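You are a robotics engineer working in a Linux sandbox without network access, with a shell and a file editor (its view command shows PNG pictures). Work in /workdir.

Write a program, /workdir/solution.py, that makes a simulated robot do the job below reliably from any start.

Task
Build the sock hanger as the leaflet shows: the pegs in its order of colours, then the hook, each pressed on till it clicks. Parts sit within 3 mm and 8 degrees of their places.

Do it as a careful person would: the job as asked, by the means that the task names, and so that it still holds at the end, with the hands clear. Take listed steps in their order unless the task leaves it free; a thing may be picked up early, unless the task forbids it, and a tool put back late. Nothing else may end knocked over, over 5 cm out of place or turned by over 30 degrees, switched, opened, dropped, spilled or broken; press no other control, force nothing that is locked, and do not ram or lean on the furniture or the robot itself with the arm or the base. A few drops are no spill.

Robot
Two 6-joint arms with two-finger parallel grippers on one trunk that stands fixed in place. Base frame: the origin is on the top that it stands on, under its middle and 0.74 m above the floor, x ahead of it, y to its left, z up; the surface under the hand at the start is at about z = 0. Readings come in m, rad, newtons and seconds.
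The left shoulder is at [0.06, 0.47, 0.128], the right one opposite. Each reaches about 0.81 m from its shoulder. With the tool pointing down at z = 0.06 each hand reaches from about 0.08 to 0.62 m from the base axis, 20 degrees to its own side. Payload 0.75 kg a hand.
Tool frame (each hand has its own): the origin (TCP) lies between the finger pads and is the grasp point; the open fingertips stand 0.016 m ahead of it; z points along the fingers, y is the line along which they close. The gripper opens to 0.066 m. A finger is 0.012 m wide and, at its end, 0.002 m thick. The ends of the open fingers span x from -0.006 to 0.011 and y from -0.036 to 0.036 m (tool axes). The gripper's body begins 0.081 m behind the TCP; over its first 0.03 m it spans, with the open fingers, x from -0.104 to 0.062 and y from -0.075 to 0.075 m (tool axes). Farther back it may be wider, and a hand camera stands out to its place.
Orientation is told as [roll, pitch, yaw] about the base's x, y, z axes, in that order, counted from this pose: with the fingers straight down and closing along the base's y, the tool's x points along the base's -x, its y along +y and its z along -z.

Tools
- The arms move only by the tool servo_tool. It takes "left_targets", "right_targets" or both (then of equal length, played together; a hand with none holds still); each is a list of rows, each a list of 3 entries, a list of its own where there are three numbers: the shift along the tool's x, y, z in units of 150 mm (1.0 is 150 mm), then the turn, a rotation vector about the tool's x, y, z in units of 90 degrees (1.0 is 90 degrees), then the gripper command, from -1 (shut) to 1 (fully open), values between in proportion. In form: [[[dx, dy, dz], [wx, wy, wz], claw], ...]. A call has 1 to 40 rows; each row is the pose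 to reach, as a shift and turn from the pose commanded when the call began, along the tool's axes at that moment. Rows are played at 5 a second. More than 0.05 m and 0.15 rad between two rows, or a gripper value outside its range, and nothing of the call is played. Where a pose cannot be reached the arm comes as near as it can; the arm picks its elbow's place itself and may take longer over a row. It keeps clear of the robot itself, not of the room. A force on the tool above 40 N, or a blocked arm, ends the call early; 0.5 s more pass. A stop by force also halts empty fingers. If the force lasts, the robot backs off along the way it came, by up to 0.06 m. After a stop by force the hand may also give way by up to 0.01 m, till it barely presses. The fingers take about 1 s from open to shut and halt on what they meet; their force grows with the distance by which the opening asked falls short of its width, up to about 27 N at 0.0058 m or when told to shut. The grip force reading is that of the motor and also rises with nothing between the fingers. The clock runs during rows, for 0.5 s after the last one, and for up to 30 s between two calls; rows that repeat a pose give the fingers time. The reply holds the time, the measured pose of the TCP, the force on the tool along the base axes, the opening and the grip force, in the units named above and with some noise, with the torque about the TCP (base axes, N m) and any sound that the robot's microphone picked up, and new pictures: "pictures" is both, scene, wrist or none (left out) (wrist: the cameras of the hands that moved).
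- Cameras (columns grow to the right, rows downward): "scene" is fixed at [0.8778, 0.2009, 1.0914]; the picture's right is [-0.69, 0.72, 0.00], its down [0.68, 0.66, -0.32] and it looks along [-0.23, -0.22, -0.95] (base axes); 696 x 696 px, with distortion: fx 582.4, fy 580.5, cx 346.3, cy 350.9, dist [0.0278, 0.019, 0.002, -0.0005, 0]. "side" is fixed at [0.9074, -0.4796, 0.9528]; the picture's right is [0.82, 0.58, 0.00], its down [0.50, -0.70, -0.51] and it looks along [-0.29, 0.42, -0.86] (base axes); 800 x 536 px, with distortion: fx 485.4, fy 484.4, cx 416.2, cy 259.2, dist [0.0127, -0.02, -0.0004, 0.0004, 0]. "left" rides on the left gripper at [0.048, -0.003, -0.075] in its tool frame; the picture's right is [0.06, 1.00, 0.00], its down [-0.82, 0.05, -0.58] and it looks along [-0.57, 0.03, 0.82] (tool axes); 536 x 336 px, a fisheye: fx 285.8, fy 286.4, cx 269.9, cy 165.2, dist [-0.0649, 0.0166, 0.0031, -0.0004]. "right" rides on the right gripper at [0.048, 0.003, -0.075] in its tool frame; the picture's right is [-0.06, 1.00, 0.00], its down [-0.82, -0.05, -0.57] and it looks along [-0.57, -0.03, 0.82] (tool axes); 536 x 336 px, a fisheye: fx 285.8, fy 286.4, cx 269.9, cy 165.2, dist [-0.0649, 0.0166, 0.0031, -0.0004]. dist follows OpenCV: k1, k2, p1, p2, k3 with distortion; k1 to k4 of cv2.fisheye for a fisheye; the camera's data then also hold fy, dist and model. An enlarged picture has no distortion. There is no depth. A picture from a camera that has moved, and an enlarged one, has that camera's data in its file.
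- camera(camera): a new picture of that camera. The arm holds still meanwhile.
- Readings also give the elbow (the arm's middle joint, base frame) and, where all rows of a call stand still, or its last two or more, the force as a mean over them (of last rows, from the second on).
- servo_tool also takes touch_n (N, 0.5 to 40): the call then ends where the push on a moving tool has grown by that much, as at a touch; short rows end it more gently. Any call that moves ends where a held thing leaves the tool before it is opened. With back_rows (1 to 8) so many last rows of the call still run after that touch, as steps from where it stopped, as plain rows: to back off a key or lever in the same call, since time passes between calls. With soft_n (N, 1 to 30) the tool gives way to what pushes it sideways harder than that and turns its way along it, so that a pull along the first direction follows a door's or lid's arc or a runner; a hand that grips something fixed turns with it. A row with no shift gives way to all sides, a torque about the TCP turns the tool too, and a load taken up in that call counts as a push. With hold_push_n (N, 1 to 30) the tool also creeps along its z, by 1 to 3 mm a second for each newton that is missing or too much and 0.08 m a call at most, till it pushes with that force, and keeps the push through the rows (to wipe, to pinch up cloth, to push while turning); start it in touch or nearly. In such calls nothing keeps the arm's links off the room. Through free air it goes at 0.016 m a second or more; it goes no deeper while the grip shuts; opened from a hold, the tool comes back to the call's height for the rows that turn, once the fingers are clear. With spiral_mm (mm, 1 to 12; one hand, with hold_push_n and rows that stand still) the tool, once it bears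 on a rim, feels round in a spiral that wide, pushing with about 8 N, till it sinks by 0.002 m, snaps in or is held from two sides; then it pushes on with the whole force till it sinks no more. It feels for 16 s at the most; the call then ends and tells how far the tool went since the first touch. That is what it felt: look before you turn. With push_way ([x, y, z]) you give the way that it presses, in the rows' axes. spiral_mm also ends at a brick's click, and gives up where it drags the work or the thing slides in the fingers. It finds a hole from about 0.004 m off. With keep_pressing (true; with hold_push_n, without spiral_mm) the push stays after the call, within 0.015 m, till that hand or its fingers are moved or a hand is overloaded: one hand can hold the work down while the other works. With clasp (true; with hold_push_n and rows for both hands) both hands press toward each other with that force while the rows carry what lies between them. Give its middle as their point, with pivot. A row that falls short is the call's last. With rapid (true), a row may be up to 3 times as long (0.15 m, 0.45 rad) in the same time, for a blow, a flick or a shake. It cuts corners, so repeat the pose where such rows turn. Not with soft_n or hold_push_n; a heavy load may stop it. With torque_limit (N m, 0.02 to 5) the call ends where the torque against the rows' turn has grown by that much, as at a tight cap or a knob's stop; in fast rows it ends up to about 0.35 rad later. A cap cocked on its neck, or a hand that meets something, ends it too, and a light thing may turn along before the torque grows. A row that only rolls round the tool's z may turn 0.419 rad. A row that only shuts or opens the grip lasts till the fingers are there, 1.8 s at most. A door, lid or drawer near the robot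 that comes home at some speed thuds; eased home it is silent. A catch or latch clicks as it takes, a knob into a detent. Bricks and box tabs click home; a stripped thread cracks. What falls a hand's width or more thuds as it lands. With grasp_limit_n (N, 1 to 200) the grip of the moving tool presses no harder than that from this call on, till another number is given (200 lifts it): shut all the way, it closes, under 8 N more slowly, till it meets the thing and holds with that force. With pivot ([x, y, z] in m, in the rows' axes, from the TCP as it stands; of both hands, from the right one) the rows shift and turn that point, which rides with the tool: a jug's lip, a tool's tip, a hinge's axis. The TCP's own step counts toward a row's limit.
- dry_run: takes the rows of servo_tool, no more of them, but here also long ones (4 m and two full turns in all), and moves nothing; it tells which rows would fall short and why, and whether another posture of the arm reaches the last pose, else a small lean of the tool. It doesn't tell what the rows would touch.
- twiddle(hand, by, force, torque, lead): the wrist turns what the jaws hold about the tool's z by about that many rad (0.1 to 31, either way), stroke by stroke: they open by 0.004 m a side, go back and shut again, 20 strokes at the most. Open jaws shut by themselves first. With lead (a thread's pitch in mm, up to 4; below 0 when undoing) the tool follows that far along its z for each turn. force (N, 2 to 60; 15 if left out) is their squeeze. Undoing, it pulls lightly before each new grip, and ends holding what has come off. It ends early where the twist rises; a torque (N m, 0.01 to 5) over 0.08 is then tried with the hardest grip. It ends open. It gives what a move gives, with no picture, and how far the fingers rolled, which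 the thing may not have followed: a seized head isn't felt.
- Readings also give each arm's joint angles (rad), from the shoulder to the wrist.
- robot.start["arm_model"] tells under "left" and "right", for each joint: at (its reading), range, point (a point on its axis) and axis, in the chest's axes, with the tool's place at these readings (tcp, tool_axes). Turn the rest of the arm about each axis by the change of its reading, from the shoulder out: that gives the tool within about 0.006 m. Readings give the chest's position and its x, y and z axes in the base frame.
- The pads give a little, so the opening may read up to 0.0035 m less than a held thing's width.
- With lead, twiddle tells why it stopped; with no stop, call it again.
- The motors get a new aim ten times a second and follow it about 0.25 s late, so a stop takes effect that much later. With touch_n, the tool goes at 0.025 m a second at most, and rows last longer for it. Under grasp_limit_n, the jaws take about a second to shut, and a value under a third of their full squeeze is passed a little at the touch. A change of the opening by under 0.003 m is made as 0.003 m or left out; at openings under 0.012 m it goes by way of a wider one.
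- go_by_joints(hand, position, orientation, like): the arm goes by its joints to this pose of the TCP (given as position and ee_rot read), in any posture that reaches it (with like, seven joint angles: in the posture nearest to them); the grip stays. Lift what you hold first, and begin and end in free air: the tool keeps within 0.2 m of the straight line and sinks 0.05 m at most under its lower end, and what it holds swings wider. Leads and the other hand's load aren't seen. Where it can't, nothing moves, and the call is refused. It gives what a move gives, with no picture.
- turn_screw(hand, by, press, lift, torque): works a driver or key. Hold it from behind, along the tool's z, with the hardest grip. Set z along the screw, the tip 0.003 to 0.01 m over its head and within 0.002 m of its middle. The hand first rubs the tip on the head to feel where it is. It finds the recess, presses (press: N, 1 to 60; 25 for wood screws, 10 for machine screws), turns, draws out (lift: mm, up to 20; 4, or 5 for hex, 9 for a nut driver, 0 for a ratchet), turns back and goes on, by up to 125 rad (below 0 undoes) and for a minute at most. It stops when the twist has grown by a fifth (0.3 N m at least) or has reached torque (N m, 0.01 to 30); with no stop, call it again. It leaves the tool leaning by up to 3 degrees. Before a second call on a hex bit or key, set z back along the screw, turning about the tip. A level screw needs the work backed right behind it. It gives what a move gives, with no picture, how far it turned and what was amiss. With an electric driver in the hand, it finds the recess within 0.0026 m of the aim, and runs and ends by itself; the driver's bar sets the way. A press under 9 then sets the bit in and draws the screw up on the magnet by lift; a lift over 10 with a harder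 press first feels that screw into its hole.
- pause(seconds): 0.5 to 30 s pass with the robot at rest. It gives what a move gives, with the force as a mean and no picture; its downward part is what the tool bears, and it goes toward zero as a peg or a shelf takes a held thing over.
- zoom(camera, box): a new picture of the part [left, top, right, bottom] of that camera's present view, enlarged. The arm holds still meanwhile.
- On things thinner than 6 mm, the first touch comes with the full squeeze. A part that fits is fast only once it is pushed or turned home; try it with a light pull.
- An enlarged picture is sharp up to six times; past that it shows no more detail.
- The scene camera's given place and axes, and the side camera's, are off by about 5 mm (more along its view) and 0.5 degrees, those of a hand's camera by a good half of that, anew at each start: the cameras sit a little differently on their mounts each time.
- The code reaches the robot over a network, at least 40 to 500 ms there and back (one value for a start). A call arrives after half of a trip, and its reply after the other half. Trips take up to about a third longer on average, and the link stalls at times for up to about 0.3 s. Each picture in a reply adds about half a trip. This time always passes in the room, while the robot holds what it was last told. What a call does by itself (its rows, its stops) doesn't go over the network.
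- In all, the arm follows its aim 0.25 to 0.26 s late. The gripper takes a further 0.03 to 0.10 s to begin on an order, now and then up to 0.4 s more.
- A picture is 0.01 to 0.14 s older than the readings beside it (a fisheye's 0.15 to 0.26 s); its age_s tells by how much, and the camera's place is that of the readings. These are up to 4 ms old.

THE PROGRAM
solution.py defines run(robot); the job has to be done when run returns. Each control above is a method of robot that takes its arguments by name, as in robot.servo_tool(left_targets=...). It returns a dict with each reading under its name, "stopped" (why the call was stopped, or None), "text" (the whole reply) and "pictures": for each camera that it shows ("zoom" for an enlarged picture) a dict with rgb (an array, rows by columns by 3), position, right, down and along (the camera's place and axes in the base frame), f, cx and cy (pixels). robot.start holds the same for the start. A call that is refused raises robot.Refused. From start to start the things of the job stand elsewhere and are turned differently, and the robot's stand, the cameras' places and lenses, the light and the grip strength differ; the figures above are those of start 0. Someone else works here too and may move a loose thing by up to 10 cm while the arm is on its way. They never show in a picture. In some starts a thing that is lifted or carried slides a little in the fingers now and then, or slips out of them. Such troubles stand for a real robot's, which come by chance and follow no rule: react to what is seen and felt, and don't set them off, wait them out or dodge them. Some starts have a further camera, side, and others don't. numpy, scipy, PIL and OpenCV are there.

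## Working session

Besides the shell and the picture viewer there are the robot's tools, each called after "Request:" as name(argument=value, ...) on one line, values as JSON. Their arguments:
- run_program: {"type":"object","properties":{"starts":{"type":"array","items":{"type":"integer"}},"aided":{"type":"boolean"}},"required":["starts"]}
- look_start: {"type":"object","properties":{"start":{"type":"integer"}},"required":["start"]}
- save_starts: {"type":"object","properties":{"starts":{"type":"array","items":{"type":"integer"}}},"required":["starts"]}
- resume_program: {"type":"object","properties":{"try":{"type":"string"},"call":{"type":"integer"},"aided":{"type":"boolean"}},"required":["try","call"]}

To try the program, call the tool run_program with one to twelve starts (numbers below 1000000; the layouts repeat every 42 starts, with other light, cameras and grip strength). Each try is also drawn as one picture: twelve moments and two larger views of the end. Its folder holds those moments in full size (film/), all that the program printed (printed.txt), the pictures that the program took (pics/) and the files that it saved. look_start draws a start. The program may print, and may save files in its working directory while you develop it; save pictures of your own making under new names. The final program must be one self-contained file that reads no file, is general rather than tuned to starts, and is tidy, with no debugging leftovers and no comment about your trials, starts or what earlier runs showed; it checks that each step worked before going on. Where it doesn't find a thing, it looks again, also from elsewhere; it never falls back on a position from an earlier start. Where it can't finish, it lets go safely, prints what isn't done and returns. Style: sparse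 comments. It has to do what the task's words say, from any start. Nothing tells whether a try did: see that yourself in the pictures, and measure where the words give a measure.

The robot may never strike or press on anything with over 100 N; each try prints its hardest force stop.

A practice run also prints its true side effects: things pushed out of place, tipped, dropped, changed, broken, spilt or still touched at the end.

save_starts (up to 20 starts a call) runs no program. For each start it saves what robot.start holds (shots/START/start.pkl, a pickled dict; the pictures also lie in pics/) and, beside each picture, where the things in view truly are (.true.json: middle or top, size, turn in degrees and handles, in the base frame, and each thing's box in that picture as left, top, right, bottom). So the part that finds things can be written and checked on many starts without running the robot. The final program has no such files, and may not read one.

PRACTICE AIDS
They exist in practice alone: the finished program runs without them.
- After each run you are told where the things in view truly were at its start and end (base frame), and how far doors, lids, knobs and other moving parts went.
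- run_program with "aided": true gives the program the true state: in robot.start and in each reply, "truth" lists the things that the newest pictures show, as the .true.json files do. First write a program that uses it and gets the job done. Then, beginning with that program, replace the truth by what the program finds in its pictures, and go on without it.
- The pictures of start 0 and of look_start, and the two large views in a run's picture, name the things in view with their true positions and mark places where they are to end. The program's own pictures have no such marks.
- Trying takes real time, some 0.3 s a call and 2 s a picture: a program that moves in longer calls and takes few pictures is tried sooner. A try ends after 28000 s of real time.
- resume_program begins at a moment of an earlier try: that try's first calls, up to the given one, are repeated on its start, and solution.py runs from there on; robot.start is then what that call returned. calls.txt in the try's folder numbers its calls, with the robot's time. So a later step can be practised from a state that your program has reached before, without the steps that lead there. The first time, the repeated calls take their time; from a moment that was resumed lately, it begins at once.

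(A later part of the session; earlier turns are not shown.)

```bash
cd /workdir; grep -n "part \|!" runs/022_start158/log.txt | head -40; ls runs/022_start158 runs/022_start158/pics | head -60; cat exp/tail.py
```

```text
6:   part red peg (446 -282 -12)  72 30x7 45x7 45x7 62x7 55x7
31:   part orange peg (410 -321 -103) ROLL-1 78 27x7 40x7 33x7 46x7 37x7 28x7 28x7 29x7 38x7 39x7 29x7 28x7 28x7 39x7 30x7 29x7 42x7
46:   part orange peg (410 -306 -104) ROLL-1 79 27x7 40x7 34x7 45x7 37x7 29x7 27x7 36x7 29x7 29x7 40x7 27x7 28x7 40x7 29x7 29x7 41x7
55:   part orange peg (400 -352 -105) ROLL-1 78 28x7 38x7 35x7 45x7 37x7 27x7 28x7 37x7 29x7 29x7 40x7
62:   part orange peg (415 -294 -105) ROLL-1 79 28x7 39x7 34x7 45x7 36x7 28x7 28x7 36x7 30x7 31x7 39x7 26x7 28x7 39x7 32x7 29x7 41x7
78:   part orange peg (426 -258 74) ROLL1 78 28x7 39x7 35x7 46x7 38x7 28x7 28x7 35x7 29x7 27x7 39x7 26x7 28x7 30x7 42x7 36x7 30x7
85:   part orange peg (403 -338 -107) ROLL-1 79 28x7 40x7 34x7 46x7 36x7 27x7 28x7 37x7 31x7 28x7 41x7
92:   part orange peg (426 -258 74) ROLL1 78 28x7 38x7 34x7 45x7 36x7 28x7 27x7 37x7 28x7 30x7 39x7 27x7 28x7 29x7 42x7 39x7 32x7
110:   part orange peg (412 -317 -103) ROLL-1 79 28x7 42x7 33x7 45x7 36x7 28x7 28x7 29x7 38x7 40x7 30x7 25x7 28x7 38x7 31x7 29x7 42x7
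117:   part orange peg (411 -318 -103) ROLL-1 79 28x7 44x7 33x7 46x7 36x7 29x7 27x7 29x7 37x7 40x7 28x7 27x7 28x7 38x7 29x7 28x7 41x7
runs/022_start158:
calls.txt
film
film.png
log.txt
pics
plays.pkl
printed.txt
sights.pkl
solution.py

runs/022_start158/pics:
000_left.json
000_left.png
000_right.json
000_right.png
000_scene.json
000_scene.png
000_side.json
000_side.png
005_right.json
005_right.png
006_zoom.json
006_zoom.png
011_left.json
011_left.png
012_zoom.json
012_zoom.png
013_zoom.json
013_zoom.png
014_zoom.json
014_zoom.png
015_zoom.json
015_zoom.png
017_zoom.json
017_zoom.png
018_zoom.json
018_zoom.png
019_zoom.json
019_zoom.png
020_zoom.json
020_zoom.png
022_zoom.json
022_zoom.png
025_right.json
025_right.png
026_zoom.json
026_zoom.png
028_right.json
028_right.png
029_zoom.json
029_zoom.png
032_right.json
032_right.png
033_zoom.json
033_zoom.png
035_right.json
035_right.png
036_zoom.json
036_zoom.png

# ---- dev logging
import pickle,time,traceback,sys
np.set_printoptions(linewidth=200,formatter={'float':lambda x:'%5.1f'%x})
_L=open('log.txt','w');_P=[];_S=[];_Q=[]
def _six(T): return np.r_[T[:3,3]/MM,turn_of(T)/DEG]
def _say(*a): print(*a,file=_L,flush=True)
def _wrap(cls,name,after=None,before=None):
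    f=getattr(cls,name)
    def g(self,*a,**k):
        b=before(self,*a,**k) if before else None
        try:r=f(self,*a,**k)
        except Trouble as e:
            if not hasattr(e,'said'):e.said=1;_say('TROUBLE in',name,e,'q',_q())
            raise
        if after:after(self,r,b,*a,**k)
        return r
    setattr(cls,name,g)
def _q():
    s=' '.join(_Q);_Q.clear();return s
def _st(arm): return 't%.0f F%s w%.1f %s'%(arm.reply['time_s'],arm.reading('force'),arm.reading('gripper_width')*1000,arm.sounds)
def _xy(T): return '(%.0f %.0f %.0f)'%(T[0,3]*1e3,T[1,3]*1e3,yaw_of(T)/DEG)
_wrap(Fit,'refine',lambda s,r,b,*a,**k:_Q.append('%.0f'%(100*s.quality)+('/%d'%s.evidence if a in(((1,),),((4,2,1),)) else '')))
def _pe(s,r,b,*a,**k):
    n=len(_Q)-b;del _Q[b:];_Q.append('%.0f'%(100*s.quality)+('x%d'%n)*(n>1))
_wrap(Fit,'persist',_pe,lambda s,*a,**k:len(_Q))
def _call(s,r,b,c,**k):
    for l in r.get('text','').split('\n'):
        if 'stops so far' not in l and any(w in l for w in('leant','hardest','short','heard','reach','touch','slid','slip','stop')):_say('  TEXT',c,l)
_wrap(Arm,'call',_call)
_wrap(Arm,'correct',before=lambda s,seen,act:setattr(s,'_c',_six(inv(s.T)@act@inv(seen)@s.T)))
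_wrap(Arm,'play',lambda s,r,b,*a,**k:_P.append(dict(b,aim=s.aim,q=s.angles,slack=s.slack,F=s.reading('force'),M=s.reading('wrist_torque'),T=s.T,t=s.reply['time_s'])),
      lambda s,aims,*a,**k:dict(side=s.side,by=sys._getframe(2).f_code.co_name,aim0=s.aim,q0=s.angles,slack0=s.slack,F0=s.reading('force'),M0=s.reading('wrist_torque'),T0=s.T,n=len(aims),goal=sys._getframe(2).f_locals.get('goal'),step=sys._getframe(2).f_locals.get('step'),phase=getattr(s,'_ph',''),rel=getattr(s,'_rel',None)))
_wrap(Arm,'calibrate',lambda s,r,b:_say('calib',s.side,_q()))
_wrap(Arm,'bear_down',lambda s,r,b,f:_say('   bear',f,'dz%.1f'%((s.T[2,3]-b)*1e3),_st(s)),lambda s,f:s.T[2,3])
_wrap(Survey,'find_frame',lambda s,r,b,*a:_say('survey',s.camera,'pic',s.robot.n,'leaflet',_xy(s.leaflet),'frame',_xy(r),_q()))
_wrap(Survey,'find_part',lambda s,r,b,p,t:_say('   part',p.name,_xy(r[1]),'ROLL%d'%r[0].roll*bool(r[0].roll),_q()))
_wrap(Survey,'confirm',lambda s,r,b,n,sh,c,g,*a:_say('   seat',n,_six(inv(g[0])@r)[[0,1,5]],_q()) if 'stud' in n else 0)
_wrap(Survey,'find_leaflet');_wrap(Survey,'check_seat');_wrap(Survey,'read_order',lambda s,r,b:_say(r))
def _pl(s,r,b,p,*a):
    _say('PLAN',p.name,r[0].side,'lean %.0f'%(np.arcsin(r[1][0,2])/DEG),'mount' if r[2] is None else 'relay '+_xy(r[2]),'m%.0f'%(1e3*s.margin(r[0],a[0]@r[1],(a[0] if p.roll else a[1] if r[2] is None else r[2])@r[1])))
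_wrap(Planner,'errand',_pl)
_wrap(Planner,'handle',lambda s,r,b,p,f,t:_say('PLAN slide',_xy(f),_xy(t),'by',r[0],r[1].side))
_wrap(Planner,'way_out',lambda s,r,b,p,pl:_say('PLAN free',r[0].side,'lean %.0f'%(np.arcsin(r[1][0,2])/DEG),r[2]*1e3,'m99'))
def _save(n):
    def f(s,*a,**k):
        A=s.arm
        _S.append(dict(fn=n,a=a,k=k,pic=A.robot.n,t=A.reply['time_s'],side=A.side,arm=dict(reply={x:y for x,y in A.reply.items() if x.startswith(A.side)},error=A.error,mount=A.mount,opening=A.opening,has_seen_frame=A.has_seen_frame),
                  part=s.part.label,roll=s.part.roll,pegs=len(_J[0].mounted),st=dict(surveyed=s.surveyed,frame=s.frame,place=s.place,held=s.held,grip=s.grip)))
    return f
def _sl(s,r,b,*a,**k):
    s.arm._rel=(apply(inv(s.place),apply(s.arm.T,PAD))-apply(s._g,PAD))*1e3;_say('   loose',s.arm._rel,'moved',_six(inv(s._t)@s.place),_q(),_st(s.arm))
_wrap(Errand,'sight_loose',_sl,_save('sight_loose'))
def _sf(s,r,b,*a,**k):
    s.arm._rel=_six(inv(s._t)@s.part_pose);_say('   frame',s.arm._rel,'corr',s.arm._c[:3],'held',_six(s._g@s.held)[[0,2,4]],_q(),_st(s.arm))
_wrap(Errand,'sight_frame',_sf,_save('sight_frame'))
def _ph(n):
    def f(s,place=None,*a,**k):
        s.arm._ph=n;_say(' ',n,_q())
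        if np.shape(place)==(4,4):s._t=place
        if n=='take':s._g=a[0]
    return f
for _n in('take','lay','lower','slide','thread','press'):_wrap(Errand,_n,(lambda s,r,b,*a:_say('   end',_six(inv(s._t)@s.part_pose),_st(s.arm))) if _n in('lower','slide','press') else None,_ph(_n))
_J=[];_wrap(Job,'build',before=lambda s:_J.append(s))
_wrap(Errand,'pick_up');_wrap(Errand,'hold_out');_wrap(Errand,'take_over');_wrap(Job,'advance')
class _R:
    def __init__(s,r):s.r=r;s.n=0
    def __getattr__(s,k):
        if k in('zoom','camera'):s.n+=1
        return getattr(s.r,k)
_run=run
def run(robot):
    t=time.time()
    try:_run(_R(robot))
    finally:
        pickle.dump(_P,open('plays.pkl','wb'));pickle.dump((_S,{k:v for k,v in robot.start.items()}),open('sights.pkl','wb'));print('real %.0f s'%(time.time()-t))
```

```bash
cd /workdir && cat src/f_plan.py src/g_job.py
```

```text
# ---------------------------------------------------------------- planning

AMPLE = 25 * MM
MOUNT_LEANS = np.arange(-5, 36, 5) * DEG
CARRY_LEANS = np.arange(-30, 31, 10) * DEG


def held_out(arm, peg, grip):
    """The tool's pose that turns a rolled peg's top toward the other hand, in the air between the arms."""
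    meeting = pose((0.44, 0, 0.16), (-arm.sign * abs(peg.roll) * 45 * DEG, 0, 0))
    return meeting @ flat_pose(0, 0, 0, 0 if grip[1, 1] > 0 else np.pi) @ grip


class Planner:
    """Chooses arms, grips and places that keep the arms within reach and off the leaflet."""

    def __init__(self, arms, survey, setbacks):
        self.arms, self.survey = arms, survey
        self.favoured_lean = (10, 0, 20)[setbacks % 3] * DEG

    def margin(self, arm, *tools):
        return min([AMPLE, *(arm.chain.margin(tool, self.survey.obstacle) for tool in tools)])

    def grips(self, part, leans, *places, facings=(0,)):
        """(score, arm, grip) for each way of holding the part at all these places, the best first."""
        ways = []
        for arm, lean, facing in itertools.product(self.arms, leans, facings):
            grip = part.grip(lean, facing)
            awkward = 2 * MM * abs(lean - self.favoured_lean) + 2 * MM * facing
            ways.append((self.margin(arm, *(place @ grip for place in places)) - awkward, arm, grip))
        return sorted(ways, key=first, reverse=True)

    def carrying_grips(self, part, *places):
        return self.grips(part, CARRY_LEANS, *places, facings=(0, np.pi))

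    @staticmethod
    def space(room, points):
        return sample(room, cells(points)[None]).min()

    def frame_place(self, shape, frame, home, part, place, seat):
        """Where the frame had best lie while this part is put on, directly or by way of a spot on the table."""
        room = self.survey.room(apply(frame, shape.corners))
        best, indirect = (-np.inf, frame), []
        steps = np.r_[-0.04:0.041:0.01, -0.12, -0.09, -0.06, 0.06, 0.09, 0.12].round(3)
        for shift in sorted(itertools.product(steps, steps, (0,)), key=norm):
            there = pose(shift) @ frame
            cost = 4 * MM * any(shift) + 0.04 * norm(shift) + 0.4 * max(0, apart(there, home) - 0.038)
            if AMPLE - cost < best[0] or any(shift) and self.space(room, apply(there, shape.points[::8])) < 6 * MM:
                continue
            takers = self.grips(part, MOUNT_LEANS, there @ seat)
            best = max(best, (self.best_grip(takers, place, -1, AMPLE)[0] - cost, there), key=first)
            indirect.append((takers[0][0] - 5 * MM - cost, cost, there, takers))
        for ceiling, cost, there, takers in sorted(indirect, key=first, reverse=True)[:40]:
            if ceiling > best[0]:
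                room = self.survey.room(apply(frame, shape.corners), moved_to=apply(there, shape.corners))
                score = self.relay(part, room, self.carrying_grips(part, place), takers)[0]
                best = max(best, (min(ceiling, 1.5 * score - cost), there), key=first)
        return best[1]

    def bare_spots(self, part, room):
        """(space, pose) for the ways of laying the part between the arms, the roomiest first."""
        spots = []
        for x, y in itertools.product(np.arange(0.28, 0.63, 0.0125), np.arange(-0.2, 0.21, 0.02)):
            for_fingers = self.space(room, np.array([(x, y)])) - 15 * MM
            for yaw in np.arange(-180, 180, 20) * DEG if for_fingers > 0 else []:
                spot = flat_pose(x, y, 0, yaw)
                space = min(for_fingers, self.space(room, apply(spot, part.shape.corners)), 35 * MM)
                spots.append((space - 2 * MM * abs(yaw), spot))
        return sorted(spots, key=first, reverse=True)

    def best_grip(self, ways, spot, floor, ceiling):
        best = (floor, None, None)
        for score, arm, grip in ways:
            if min(score, ceiling) > best[0]:
                score = min(score, ceiling, self.margin(arm, spot @ grip))
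                best = max(best, (score, arm, grip), key=first)
        return best

    def relay(self, part, room, givers, takers, floor=0):
        """The score, and the arm, grip and spot, for laying the part where one of the takers can have it."""
        plan = None
        for space, spot in self.bare_spots(part, room):
            ceiling = self.best_grip(takers, spot, floor, space)[0]
            floor, arm, grip = self.best_grip(givers, spot, floor, ceiling)
            plan = (arm, grip, spot) if arm else plan
        return floor, plan

    def offers(self, peg):
        """(score, arm, grip) for each way of holding a rolled peg out to the other hand, the best first."""
        ways = [(score - AMPLE + self.margin(arm, held_out(arm, peg, grip)), arm, grip)
                for score, arm, grip in self.carrying_grips(peg)
                if grip[0, 2] > -0.2 and (peg.roll == 2 or peg.roll * arm.sign * grip[1, 1] > 0)]
        return sorted(ways, key=first, reverse=True)

    def errand(self, part, place, seat, enough):
        """The arm and grip for the part, and the spot to lay it on first if it is of no use where it lies."""
        takers = self.offers(part) if part.roll else self.grips(part, MOUNT_LEANS, seat)
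        score, arm, grip = self.best_grip(takers, place, 0, AMPLE)
        plan = (arm, grip, None) if arm else None
        if plan is None or score < min(takers[0][0] - 5 * MM, enough):
            room, givers = self.survey.room(apply(place, part.shape.corners)), self.carrying_grips(part, place)
            plan = self.relay(part, room, givers, takers, score + 4 * MM if plan else 0)[1] or plan
        if plan is None:
            raise Trouble(f"the {part.name} or its stud is out of reach")
        return plan

    def take_over(self, peg, place, seat, giver, grip):
        """The other arm, its grip on the jaws of the peg held out to it, and the spot to lay it on."""
        arm = next(arm for arm in self.arms if arm is not giver)
        grip = pose((30 * MM, 0, 0)) @ (peg.grip(-10 * DEG) if grip[1, 1] > 0 else peg.grip(10 * DEG, np.pi))
        room = self.survey.room(apply(place, peg.shape.corners))
        plan = self.relay(peg, room, [(AMPLE, arm, grip)], self.grips(peg, MOUNT_LEANS, seat))[1]
        if plan is None:
            raise Trouble(f"there is no room to lay the {peg.name} down")
        return plan

    def way_out(self, part, place):
        """The arm, a grip by the top edge, and the shift that brings the part away from what is beside it."""
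        room = self.survey.room(apply(place, part.shape.corners), on_table=False)
        shifts = [25 * MM * np.array([np.cos(a), np.sin(a), 0]) for a in np.arange(0, 360, 20) * DEG]
        shift = max(shifts, key=lambda shift: self.space(room, apply(place, part.shape.corners) + shift)
                    + self.space(room, place[None, :3, 3] + shift))
        score, arm, grip = self.carrying_grips(part, place, pose(shift) @ place)[0]
        if score < 0:
            raise Trouble(f"the {part.name} is out of reach")
        return arm, raised(grip, 6 * MM), shift

    def handle(self, parts, frame, there):
        """The mounted peg by which the frame is slid, with the arm and grip."""
        ways = [(score - MM * abs(k - 3), k, arm, grip) for k, part in enumerate(parts)
                for score, arm, grip in self.grips(part, MOUNT_LEANS, frame @ SEATS[k], there @ SEATS[k])[:1]]
        score, *way = max(ways, key=first)
        if score < 0:
            raise Trouble("the frame is out of reach")
        return way


# ---------------------------------------------------------------- handling

HOVER = 65 * MM
MOST_DROOP = 12 * DEG


class Errand:
    """One arm's dealings with one part, from reaching for it until the hand is clear again."""

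    def __init__(self, arm, part, survey, frame_shape, frame):
        self.arm, self.part, self.obstacle = arm, part, survey.obstacle
        self.frame_shape, self.frame = frame_shape, frame
        self.surveyed = self.place = self.grip = self.held = self.error_at_pick_up = None

    def __enter__(self):
        return self

    def __exit__(self, trouble, *_):
        """Puts back what is still carried, and leaves."""
        arm = self.arm
        if self.error_at_pick_up is not None and self.gripping():
            with contextlib.suppress(Trouble):
                arm.rise(max(0, HOVER - self.part_pose[2, 3]))
                arm.error = self.error_at_pick_up
                self.bring(self.place)
                self.lower(self.place)
        if trouble:
            arm.error, arm.has_seen_frame = np.zeros((2, 3)), False
        if self.place is not None:
            self.leave()

    def leave(self):
        """Lets go and takes the hand out of the way."""
        arm, self.place = self.arm, None
        arm.set_fingers(max(arm.opening, self.part.width + 13 * MM))
        arm.travel(arm.T @ pose((0, 0, -20 * MM)), pace=10 * MM)
        arm.rise(50 * MM)
        arm.park(self.obstacle)

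    @property
    def part_pose(self):
        return self.arm.T @ self.held

    def gripping(self):
        return self.arm.opening == 0 and self.arm.reading("gripper_width") > 8 * MM

    def droop(self):
        return abs(turn_of(self.grip @ self.held)[1])

    def can_level(self, place):
        """Whether the hand has room to make up for how the part has turned in the fingers."""
        tool = place @ inv(self.held)
        return self.droop() < 8 * DEG or tool[2, 2] < -0.72 and self.arm.chain.margin(tool, self.obstacle) > 3 * MM

    def tool_over(self, place, height):
        return raised(place @ (inv(self.held) if self.can_level(place) else self.grip), height)

    def sight_loose(self, afresh=False):
        arm, part = self.arm, self.part
        fit = Fit(part.shape, self.place, arm.look(), part.cue, (12, 12, 8, 4, 4, 4), [arm.cover()])
        if afresh:
            fit.search(30 * MM, 10 * DEG, 1.2 * MM if part.is_hook else 2.5 * MM)
        if fit.persist(0.62).quality < 0.4:
            raise Trouble(f"the {part.name} is not where it was seen")
        seen = inv(arm.T) @ fit.T
        if not arm.has_seen_frame and self.surveyed[2, 3] < HOVER:
            arm.correct(fit.T, self.surveyed)
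            if norm(arm.error[1, :2]) > 7 * DEG:  # then it is the part that is tilted
                arm.error[1, :2] = 0
        self.place = arm.T @ seen

    def sight_held(self, views):
        arm, part = self.arm, self.part
        if not self.gripping():
            raise Trouble(f"the {part.name} has left the fingers")
        pads = pose((0, 0, 7 * MM), (90 * DEG, 0, 0))
        kept, slid = (Fit(part.shape, self.part_pose, views, part.cue, (4, 4, 2, 3, 3, pitch), [arm.cover()], pads)
                      for pitch in (6, 15))
        slid.search(9 * MM, 30 * DEG, 1.5 * MM)
        fit = slid if slid.refine((3, 1.5, 1)).quality > kept.refine((1.5, 1)).quality + 0.12 else kept
        if fit.quality < 0.42:
            raise Trouble(f"the {part.name} sits badly in the fingers")
        self.held = inv(arm.T) @ fit.T

    def frame_fit(self, views, guess):
        covers = [self.arm.cover(), (self.part.shape, self.part_pose)]
        pivot = pose((inv(guess) @ self.part_pose)[:3, 3] * (1, 1, 0))
        return Fit(self.frame_shape, guess, views, whiteness, (12, 12, 6, 3, 3, 4), covers, pivot)

    def sight_frame(self, afresh=False):
        """Sees the held part and the frame in one picture. No other stud may fit better than the one expected."""
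        views = self.arm.look()
        self.sight_held(views)
        fit = self.frame_fit(views, self.frame)
        if afresh:
            fit.search(24 * MM, 7.5 * DEG, 3 * MM).refine((7, 4))
        fit.persist(0.55, (4, 2, 1))
        rivals = (self.frame_fit(views, fit.T @ pose((0, studs * 50 * MM, 0))).refine((1,))
                  for studs in (-2, -1, 1, 2) if afresh)
        if fit.quality < 0.42 or any(rival.evidence > 1.1 * fit.evidence + 10 for rival in rivals):
            raise Trouble("the frame is not where it was seen")
        self.arm.correct(fit.T, self.frame)
        self.arm.has_seen_frame = True

    def take(self, place, grip, leeway=15 * MM):
        arm, self.surveyed, self.place, self.grip = self.arm, place, place, grip
        arm.travel(place @ grip @ pose((0, 0, -0.06)), self.obstacle)
        self.sight_loose(afresh=True)
        arm.opening = self.part.width + leeway
        before = np.inf
        for tries in itertools.count():
            x, y, z = apply(inv(self.place) @ arm.T, PAD) - apply(grip, PAD)
            if abs(x) < 2.5 * MM and abs(y) < 2.5 * MM and -1.3 * MM < z < (3 if arm.push > 7 else 1.5) * MM:
                break
            if tries == 12 or arm.push > 7 and z > 3 * MM and abs(z - before) < 0.7 * MM:
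                raise HemmedIn(f"the fingers did not get round the {self.part.name}")
            height = 22 if z > 35 * MM or abs(y) > 4 * MM or arm.push > 12 else 5 if z > 10 * MM else 0
            arm.nudge(self.place @ raised(grip, height * MM))
            self.sight_loose()
            before = z
        self.held = pose((0, y * grip[1, 1], 0)) @ inv(arm.T) @ self.place
        arm.set_fingers(0)
        if abs(arm.reading("gripper_width") - self.part.width + MM) > 3 * MM:
            raise HemmedIn(f"the fingers did not shut on the {self.part.name}")

    def pick_up(self, place, grip):
        self.take(place, grip)
        self.error_at_pick_up = self.arm.error
        self.arm.rise(HOVER)
        self.sight_held(self.arm.look())
        if self.droop() > MOST_DROOP or (self.grip @ self.held)[2, 3] < -4.5 * MM:
            raise Trouble(f"the {self.part.name} slid in the fingers")

    def straighten(self):
        self.arm.travel(pose((0.43, 0.17 * self.arm.sign, 0.14), (0, np.pi, 0)), self.obstacle, 25 * MM)

    def hold_out(self):
        self.straighten()
        self.arm.travel(held_out(self.arm, self.part, self.grip), self.obstacle)
        self.sight_held(self.arm.look())

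    def take_over(self, giver, grip, spot):
        self.take(giver.part_pose @ giver.part.rolled, grip)
        self.place, self.error_at_pick_up = spot, self.arm.error
        giver.leave()
        self.sight_held(self.arm.look())

    def bring(self, place):
        if abs(self.arm.T[2, 1]) > 0.5:
            self.straighten()
        self.arm.travel(self.tool_over(place, HOVER), self.obstacle, 25 * MM)

    def lower(self, spot):
        for height in np.r_[25, 10:-16:-4] * MM:
            before = self.part_pose[2, 3]
            self.arm.nudge(self.tool_over(spot, height))
            if self.arm.push > 3.5 and self.part_pose[2, 3] > max(spot[2, 3] + height + 2 * MM, before - 3 * MM):
                break
        self.error_at_pick_up = None
        self.arm.ease()

    def lay(self, spot):
        arm = self.arm
        self.bring(spot)
        with contextlib.suppress(Trouble):
            self.sight_frame(afresh=True)
        if not self.gripping():
            raise Trouble(f"the {self.part.name} has left the fingers")
        if not arm.has_seen_frame and norm(arm.error[0]) > 24 * MM:
            raise Trouble(f"the {self.part.name} was not where it was seen")
        self.lower(spot)

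    def slide(self, shift):
        place = pose(shift) @ self.place
        self.arm.travel(raised(place, 3 * MM) @ inv(self.held), pace=6 * MM)
        for height in (2 * MM, -MM):
            self.arm.nudge(raised(place, height) @ inv(self.held))

    def level(self):
        self.sight_frame(afresh=True)
        self.arm.nudge(flat_pose(*self.part_pose[:3, 3], yaw_of(self.part_pose)) @ inv(self.held))

    def thread(self, seat):
        """Sets the socket over its stud and lowers it until the stud is inside."""
        self.sight_frame(afresh=True)
        for _ in range(30):
            x, y, z = (inv(seat) @ self.part_pose)[:3, 3]
            off = max(abs(x), abs(y))
            if z < STUD_HEIGHT - 3 * MM and off < 2 * MM:
                self.error_at_pick_up = None
                return
            if self.droop() > MOST_DROOP or not self.can_level(seat):
                raise Trouble(f"the {self.part.name} slid in the fingers")
            if off > 3 * MM or z > 30 * MM or self.arm.push > 14:
                height = STUD_HEIGHT + 9 * MM
            elif off > 1.5 * MM or z > STUD_HEIGHT + 6 * MM:
                height = STUD_HEIGHT + 3 * MM
            else:
                height = z - 7 * MM
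            self.arm.nudge(self.tool_over(seat, height))
            self.sight_frame()
        raise Trouble(f"the {self.part.name} did not go over its stud")

    def press(self):
        """Presses harder and harder until the part clicks."""
        arm = self.arm
        for _ in range(14):
            force = norm(arm.reading("force"))
            if "snap" in arm.sounds or force > 34:
                break
            arm.bear_down(5 if force < 22 else 2.5)
        arm.ease()
        if "snap" not in arm.sounds:
            raise Trouble(f"the {self.part.name} did not click")


# ---------------------------------------------------------------- the job

class Job:
    def __init__(self, robot):
        self.robot = robot
        self.arms = [Arm(robot, side) for side in ("right", "left")]
        self.cameras = [camera for camera in ("scene", "side") if camera in robot.start["pictures"]]
        self.mounted, self.setbacks, self.slides, self.passed_on = [], [], 0, False
        self.survey = self.planner = self.shape = self.frame = self.home = None

    def look(self, find):
        """Surveys the table with each fixed camera in turn, then again with the arms farther aside."""
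        self.shape = Shape(frame_solids(min(len(self.mounted), len(HUES))))
        for far, camera in itertools.product((False, True), self.cameras):
            try:
                for arm in self.arms:
                    arm.park(far=far)
                self.survey = Survey(self.robot, camera)
                expected, self.frame = self.frame, self.survey.find_frame(self.shape)
                if expected is None or apart(self.frame, expected) > 25 * MM:
                    self.home = self.frame
                self.planner = Planner(self.arms, self.survey, len(self.setbacks))
                return find(self.survey)
            except Trouble as trouble:
                last = trouble
        raise last

    def seats_taken(self):
        return {part.label: self.frame @ seat for part, seat in zip(self.mounted, SEATS)}

    def errand(self, arm, part):
        return Errand(arm, part, self.survey, self.shape, self.frame)

    def slide_frame(self, there):
        self.slides += 1
        k, arm, grip = self.planner.handle(self.mounted[:len(HUES)], self.frame, there)
        with self.errand(arm, self.mounted[k]) as errand:
            errand.take(self.frame @ SEATS[k], grip)
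            errand.slide(there[:3, 3] - self.frame[:3, 3])
            self.frame = there

    def free(self, part, place):
        arm, grip, shift = self.planner.way_out(part, place)
        with self.errand(arm, part) as errand:
            errand.take(place, grip, leeway=9 * MM)
            errand.slide(shift)

    def set_upright(self, giver, seat):
        giver.hold_out()
        peg = Part(giver.part.label)
        arm, grip, spot = self.planner.take_over(peg, giver.place, self.frame @ seat, giver.arm, giver.grip)
        with self.errand(arm, peg) as errand:
            errand.take_over(giver, grip, spot)
            errand.lay(spot)

    def advance(self, due, seat, hemmed_in):
        """Looks afresh and does what is next: makes room, passes the part on or rights it, or presses it on."""
        part, place = self.look(lambda survey: survey.find_part(due, self.seats_taken()))
        off = inv(self.frame @ seat) @ place
        on_stud = norm(off[:2, 3]) < 5 * MM and abs(yaw_of(off)) < 8 * DEG
        if hemmed_in and not on_stud:
            return self.free(part, place)
        if self.mounted and not on_stud and not part.roll and self.slides < 4:
            there = self.planner.frame_place(self.shape, self.frame, self.home, part, place, seat)
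            if apart(there, self.frame) > MM:
                return self.slide_frame(there)
        arm, grip, spot = self.planner.errand(part, place, self.frame @ seat, (4 if self.passed_on else 15) * MM)
        with self.errand(arm, part) as errand:
            if spot is not None:
                errand.pick_up(place, grip)
                errand.lay(spot)
                self.passed_on = True
            elif part.roll:
                errand.pick_up(place, grip)
                self.set_upright(errand, seat)
            elif on_stud:
                errand.take(raised(self.frame @ seat, 4 * MM), grip)
                errand.level()
                errand.thread(self.frame @ seat)
                errand.press()
            else:
                errand.pick_up(place, grip)
                errand.bring(self.frame @ seat)
                errand.thread(self.frame @ seat)
                errand.press()

    def mount(self, part, seat):
        self.setbacks, self.slides, self.passed_on, hemmed_in = [], 0, False, False
        for arm in self.arms:
            arm.sounds = ""
        for _ in range(20):
            try:
                self.advance(part, seat, hemmed_in)
                hemmed_in = False
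            except Trouble as trouble:
                hemmed_in = isinstance(trouble, HemmedIn) and not hemmed_in
                print(f"Setback: {trouble}.")
                self.setbacks.append(str(trouble))
                if self.setbacks.count(str(trouble)) > 4:
                    raise
            if any("snap" in arm.sounds for arm in self.arms):
                self.look(lambda survey: survey.check_seat(part, self.frame @ seat))
                self.mounted.append(part)
                return
        raise Trouble(f"the {part.name} would not go on")

    def check(self, survey):
        for part, seat in zip(self.mounted, SEATS):
            survey.check_seat(part, self.frame @ seat)

    def build(self):
        for arm in self.arms:
            arm.anchor()
            arm.park()
            arm.calibrate()
        order = [*self.look(Survey.read_order), "hook"]
        for name, seat in zip(order, SEATS):
            self.mount(Part(name), seat)
        if apart(self.frame, self.home) > 42 * MM:
            with contextlib.suppress(Trouble):
                self.slide_frame(pose(0.6 * (self.home - self.frame)[:3, 3]) @ self.frame)
        self.look(self.check)


def run(robot):
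    job = Job(robot)
    try:
        job.build()
        print("The sock hanger is built.")
    except Trouble as trouble:
        done = [part.label for part in job.mounted]
        missing = [label for label in [*HUES, "hook"] if label not in done]
        print(f"Not done: {trouble}. Still to go on: {', '.join(missing) or 'nothing'}.")
```

```bash
cd /workdir && sed -n 28,34p runs/022_start158/log.txt | cut -c1-200; cat exp/replay.py exp/pic.py; cat src/c_shapes.py
```

```text
survey scene pic 37 leaflet (200 -22 -3) frame (521 32 7) 94 92 76
   seat red peg on its stud [ -0.1   0.2   0.3] 77
survey scene pic 41 leaflet (200 -22 -3) frame (521 32 7) 94 92 79
   part orange peg (410 -321 -103) ROLL-1 78 27x7 40x7 33x7 46x7 37x7 28x7 28x7 29x7 38x7 39x7 29x7 28x7 28x7 39x7 30x7 29x7 42x7
PLAN orange peg right lean 10 mount m25
  take 
   loose [ -7.8  -0.6  55.6] moved [ -0.5  -5.7   4.7  -5.4   0.7  -0.6] 48x25 t109 F[ -3.4  -1.8  -1.0] w65.7 
from devlib import *
from pic import pictures
class Rb:
    class Refused(Exception):pass
    def __init__(s,run):
        s.run=glob.glob('runs/'+run)[0];s.S,s.start=pickle.load(open(s.run+'/sights.pkl','rb'));s.P=pictures(s.run);s.n=0
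    def pic(s):s.n+=1;return load(s.P[s.n-1][2])
    def camera(s,camera):return {'pictures':{camera:s.pic()}}
    def zoom(s,camera,box):return {'pictures':{'zoom':s.pic()}}
    def errand(s,r):
        A=Arm(s,r['side']);A.__dict__.update(r['arm']);s.n=r['pic']
        E=Errand.__new__(Errand);E.arm=A;E.part=Part(r['part'],r.get('roll',0));E.frame_shape=Shape(frame_solids(r['pegs']));E.__dict__.update(r['st']);return E
    def at(s,t):return min(s.S,key=lambda r:abs(r['t']-t))
import sys,glob,os
def pictures(run):
    fs=sorted((f for f in glob.glob(run+'/pics/*.png') if not os.path.basename(f).startswith('000_')),key=lambda f:int(os.path.basename(f).split('_')[0]))
    calls=[l.split() for l in open(run+'/calls.txt')]
    calls=[c for c in calls if c[3] in('camera','zoom')]
    return [(int(c[0]),float(c[1]),f) for c,f in zip(calls,fs)]
if __name__=='__main__':
    import cv2,numpy as np
    run=glob.glob('runs/'+sys.argv[1]+'*')[0];a,b=map(float,sys.argv[2:4]);kind=sys.argv[4] if len(sys.argv)>4 else ''
    ps=[p for p in pictures(run) if a<=p[1]<=b and (kind in p[2] if kind!='hand' else 'zoom' not in p[2])]
    print(ps[0],len(ps));ps=ps[:12]
    cols=2 if len(ps)<=4 else 3 if len(ps)<=9 else 4;W=1280//cols;H=W*3//4
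    out=np.zeros((H*((len(ps)-1)//cols+1),W*cols,3),np.uint8)
    for k,(n,t,f) in enumerate(ps):
        im=cv2.imread(f);s=min(W/im.shape[1],H/im.shape[0]);im=cv2.resize(im,None,fx=s,fy=s,interpolation=cv2.INTER_AREA)[:H,:W]
        cv2.putText(im,'%d %.0fs'%(n,t),(3,14),0,.5,(255,0,255),1)
        out[k//cols*H:k//cols*H+im.shape[0],k%cols*W:k%cols*W+im.shape[1]]=im
    cv2.imwrite('v/p.png',out)


# ---------------------------------------------------------------- the things (mm)
# A part's origin is under the middle of its socket, the frame's under its middle stud.
# Their x points the way that the mounted pegs hang.

HUES = {"red": 1, "orange": 30, "yellow": 54, "green": 132, "teal": 180, "blue": 221, "purple": 269}
PLATE, STUD_TOP = 4.1, 16.5
STUD_HEIGHT = (STUD_TOP - PLATE) * MM
STUDS = [(0, 50 * k) for k in range(-3, 4)] + [(-62, 0)]
SEATS = [pose(np.array([x, y, PLATE]) * MM) for x, y in STUDS]
PAD = np.array([3.3, 0, 12]) * MM


def rectangle(x0, x1, y0, y1):
    return np.array([(x0, y0), (x1, y0), (x1, y1), (x0, y1)])


def layer(outline, z):
    return [(x, y, z) for x, y in outline]


def prism(outline, low, high, **kind):
    return Solid(layer(outline, low), layer(outline, high), **kind)


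def socket_walls(length, width, hole_length, hole_width):
    a, b, c, d = length / 2, width / 2, hole_length / 2, hole_width / 2
    return [rectangle(-a, -c, -b, b), rectangle(c, a, -b, b), rectangle(-c, c, -b, -d), rectangle(-c, c, d, b)]


def peg_solids(x=0, y=0, z=0, level=1.0, weight=1.0):
    jaw = np.array([(10.4, 4.6), (10.4, 8.35), (34, 8.35), (52, 7.15), (64, 3.5), (64, 0), (34, 0)])
    head = [prism(wall + (x, y), z, z + 13, level=level, weight=weight)
            for wall in socket_walls(20.9, 16.9, 12.7, 8.7)]
    return head + [prism(jaw * (1, side) + (x, y), z + 0.2, z + 11.7, level=level, weight=0.6 * weight)
                   for side in (-1, 1)]


def hook_solids():
    solids = [prism(wall, 0, 13) for wall in socket_walls(22.9, 22.9, 12.7, 12.7)]
    bend = [(-50.2 + 24 * np.cos(a), 24 * np.sin(a)) for a in np.linspace(50, 290, 11) * DEG]
    spine = np.array([(-11.4, 0), (-20.3, 0), *bend])
    ways = np.diff(spine, axis=0)
    ways /= norm(ways, axis=1, keepdims=True)
    mitres = np.vstack([ways[:1], ways]) + np.vstack([ways, ways[-1:]])
    mitres = 2 * mitres[:, ::-1] * (1, -1) / (mitres ** 2).sum(1, keepdims=True)
    rings = [[(*(point + 4.3 * np.cos(a) * mitre), 4.6 + 4.3 * np.sin(a)) for a in np.arange(22.5, 360, 45) * DEG]
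             for point, mitre in zip(spine, mitres)]
    return solids + [Solid(a, b, weight=0.5) for a, b in zip(rings, rings[1:])]


def frame_solids(pegs=0):
    """The frame with its first so many pegs on."""
    strut = np.array([(-67.5, 17), (-57.7, 17), (-23, 132), (-23, 164)])
    bars = [(rectangle(-17, 12.6, -167.7, 167.7), PLATE), (rectangle(-23.75, -16.15, -167.7, 167.7), 10.5),
            (rectangle(-79.6, -20, -17.7, 17.7), PLATE), (strut, 8.8), (strut * (1, -1), 8.8)]
    solids = [prism(outline, 0.5, top, weight=0.4) for outline, top in bars]
    for k, (x, y) in enumerate(STUDS):
        if k < pegs:
            solids += peg_solids(x, y, PLATE, level=0.2, weight=0.5)
            continue
        half = 3.9 if k < len(HUES) else 5.9
        foot, top = (rectangle(c - 5.9, 5.9 - c, c - half, half - c) + (x, y) for c in (0, 1.15))
        solids += [prism(foot, PLATE, 15, level=0.2), Solid(layer(foot, 15), layer(top, STUD_TOP), level=0.2)]
    return solids


def leaflet_face(across, up):
    """Points of the printed side; across runs from -1 to 1 as it is read, up from 0 to 1."""
    across, up = np.meshgrid(across, up)
    return np.stack([96.5 - 150 * up, 210 * across, 4 + 260 * up], -1) * MM


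def leaflet_shape():
    face = leaflet_face([-1, 1], [0, 1]).reshape(4, 3)[[0, 1, 3, 2]] / MM
    return Shape([Solid(face, face - (1, 0, 0))], 4)


def fingers(opening, length=30):
    tip = np.array(layer(rectangle(-1.9, 8.5, 0.4, 1.4), 16))
    taper = (np.array(layer(rectangle(-10.4, 14.7, 2.3, 13.8), -14)) - tip) / 30
    solids = [Solid(*[(end + (0, opening / MM / 2, 0)) * (1, side, 1) for end in (tip, tip + length * taper)])
              for side in (-1, 1)]
    for solid in solids:
        del solid.edges[4:8]
    return Shape(solids, 0.5)


def whiteness(view):
    grey = view.rgb.min(2)
    return 1.5 * grey / np.percentile(grey, 98)


def darkness(view):
    return -np.log(view.rgb.max(2) + 15)


def hue_and_saturation(rgb):
    return cv2.split(cv2.cvtColor(np.float32(rgb) + 10, cv2.COLOR_RGB2HSV))[:2]


def colour_cue(hue):
    def cue(view):
        hues, saturation = hue_and_saturation(blur(view.rgb, 0.6))
        return np.maximum(saturation - 0.15, 0) / 0.4 * np.exp(-(wrap((hues - hue) * DEG) / (27 * DEG)) ** 4)
    return cue


class Part:
    """A peg or the hook, lying rolled about its length by so many quarter turns."""

    def __init__(self, label, roll=0):
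        self.label, self.is_hook, self.roll = label, label == "hook", roll
        self.name = label if self.is_hook else f"{label} peg"
        width, height = (22.8, 13) if self.is_hook else (13, 16.8) if roll % 2 else (16.8, 13)
        self.rolled = pose((0, 0, height / 2 * MM), (roll * 90 * DEG, 0, 0)) @ pose((0, 0, -6.5 * MM))
        solids = hook_solids() if self.is_hook else peg_solids()
        self.shape = Shape([solid.moved(self.rolled) for solid in solids], 0.5, glossy=self.is_hook)
        self.cue = darkness if self.is_hook else colour_cue(HUES[label])
        self.width, self.tip_height = width * MM, (4.5 if self.is_hook else 5 if roll % 2 else 3.2) * MM

    def grip(self, lean, facing=0):
        """The tool's pose in the part's axes, with the fingers leaning away from the hand's camera."""
        height = self.tip_height + (4 * np.cos(lean) + 5.5 * abs(np.sin(lean))) * MM
        return flat_pose(0, 0, height, facing) @ pose(turn=(0, np.pi - lean, 0)) @ pose(-PAD)
```

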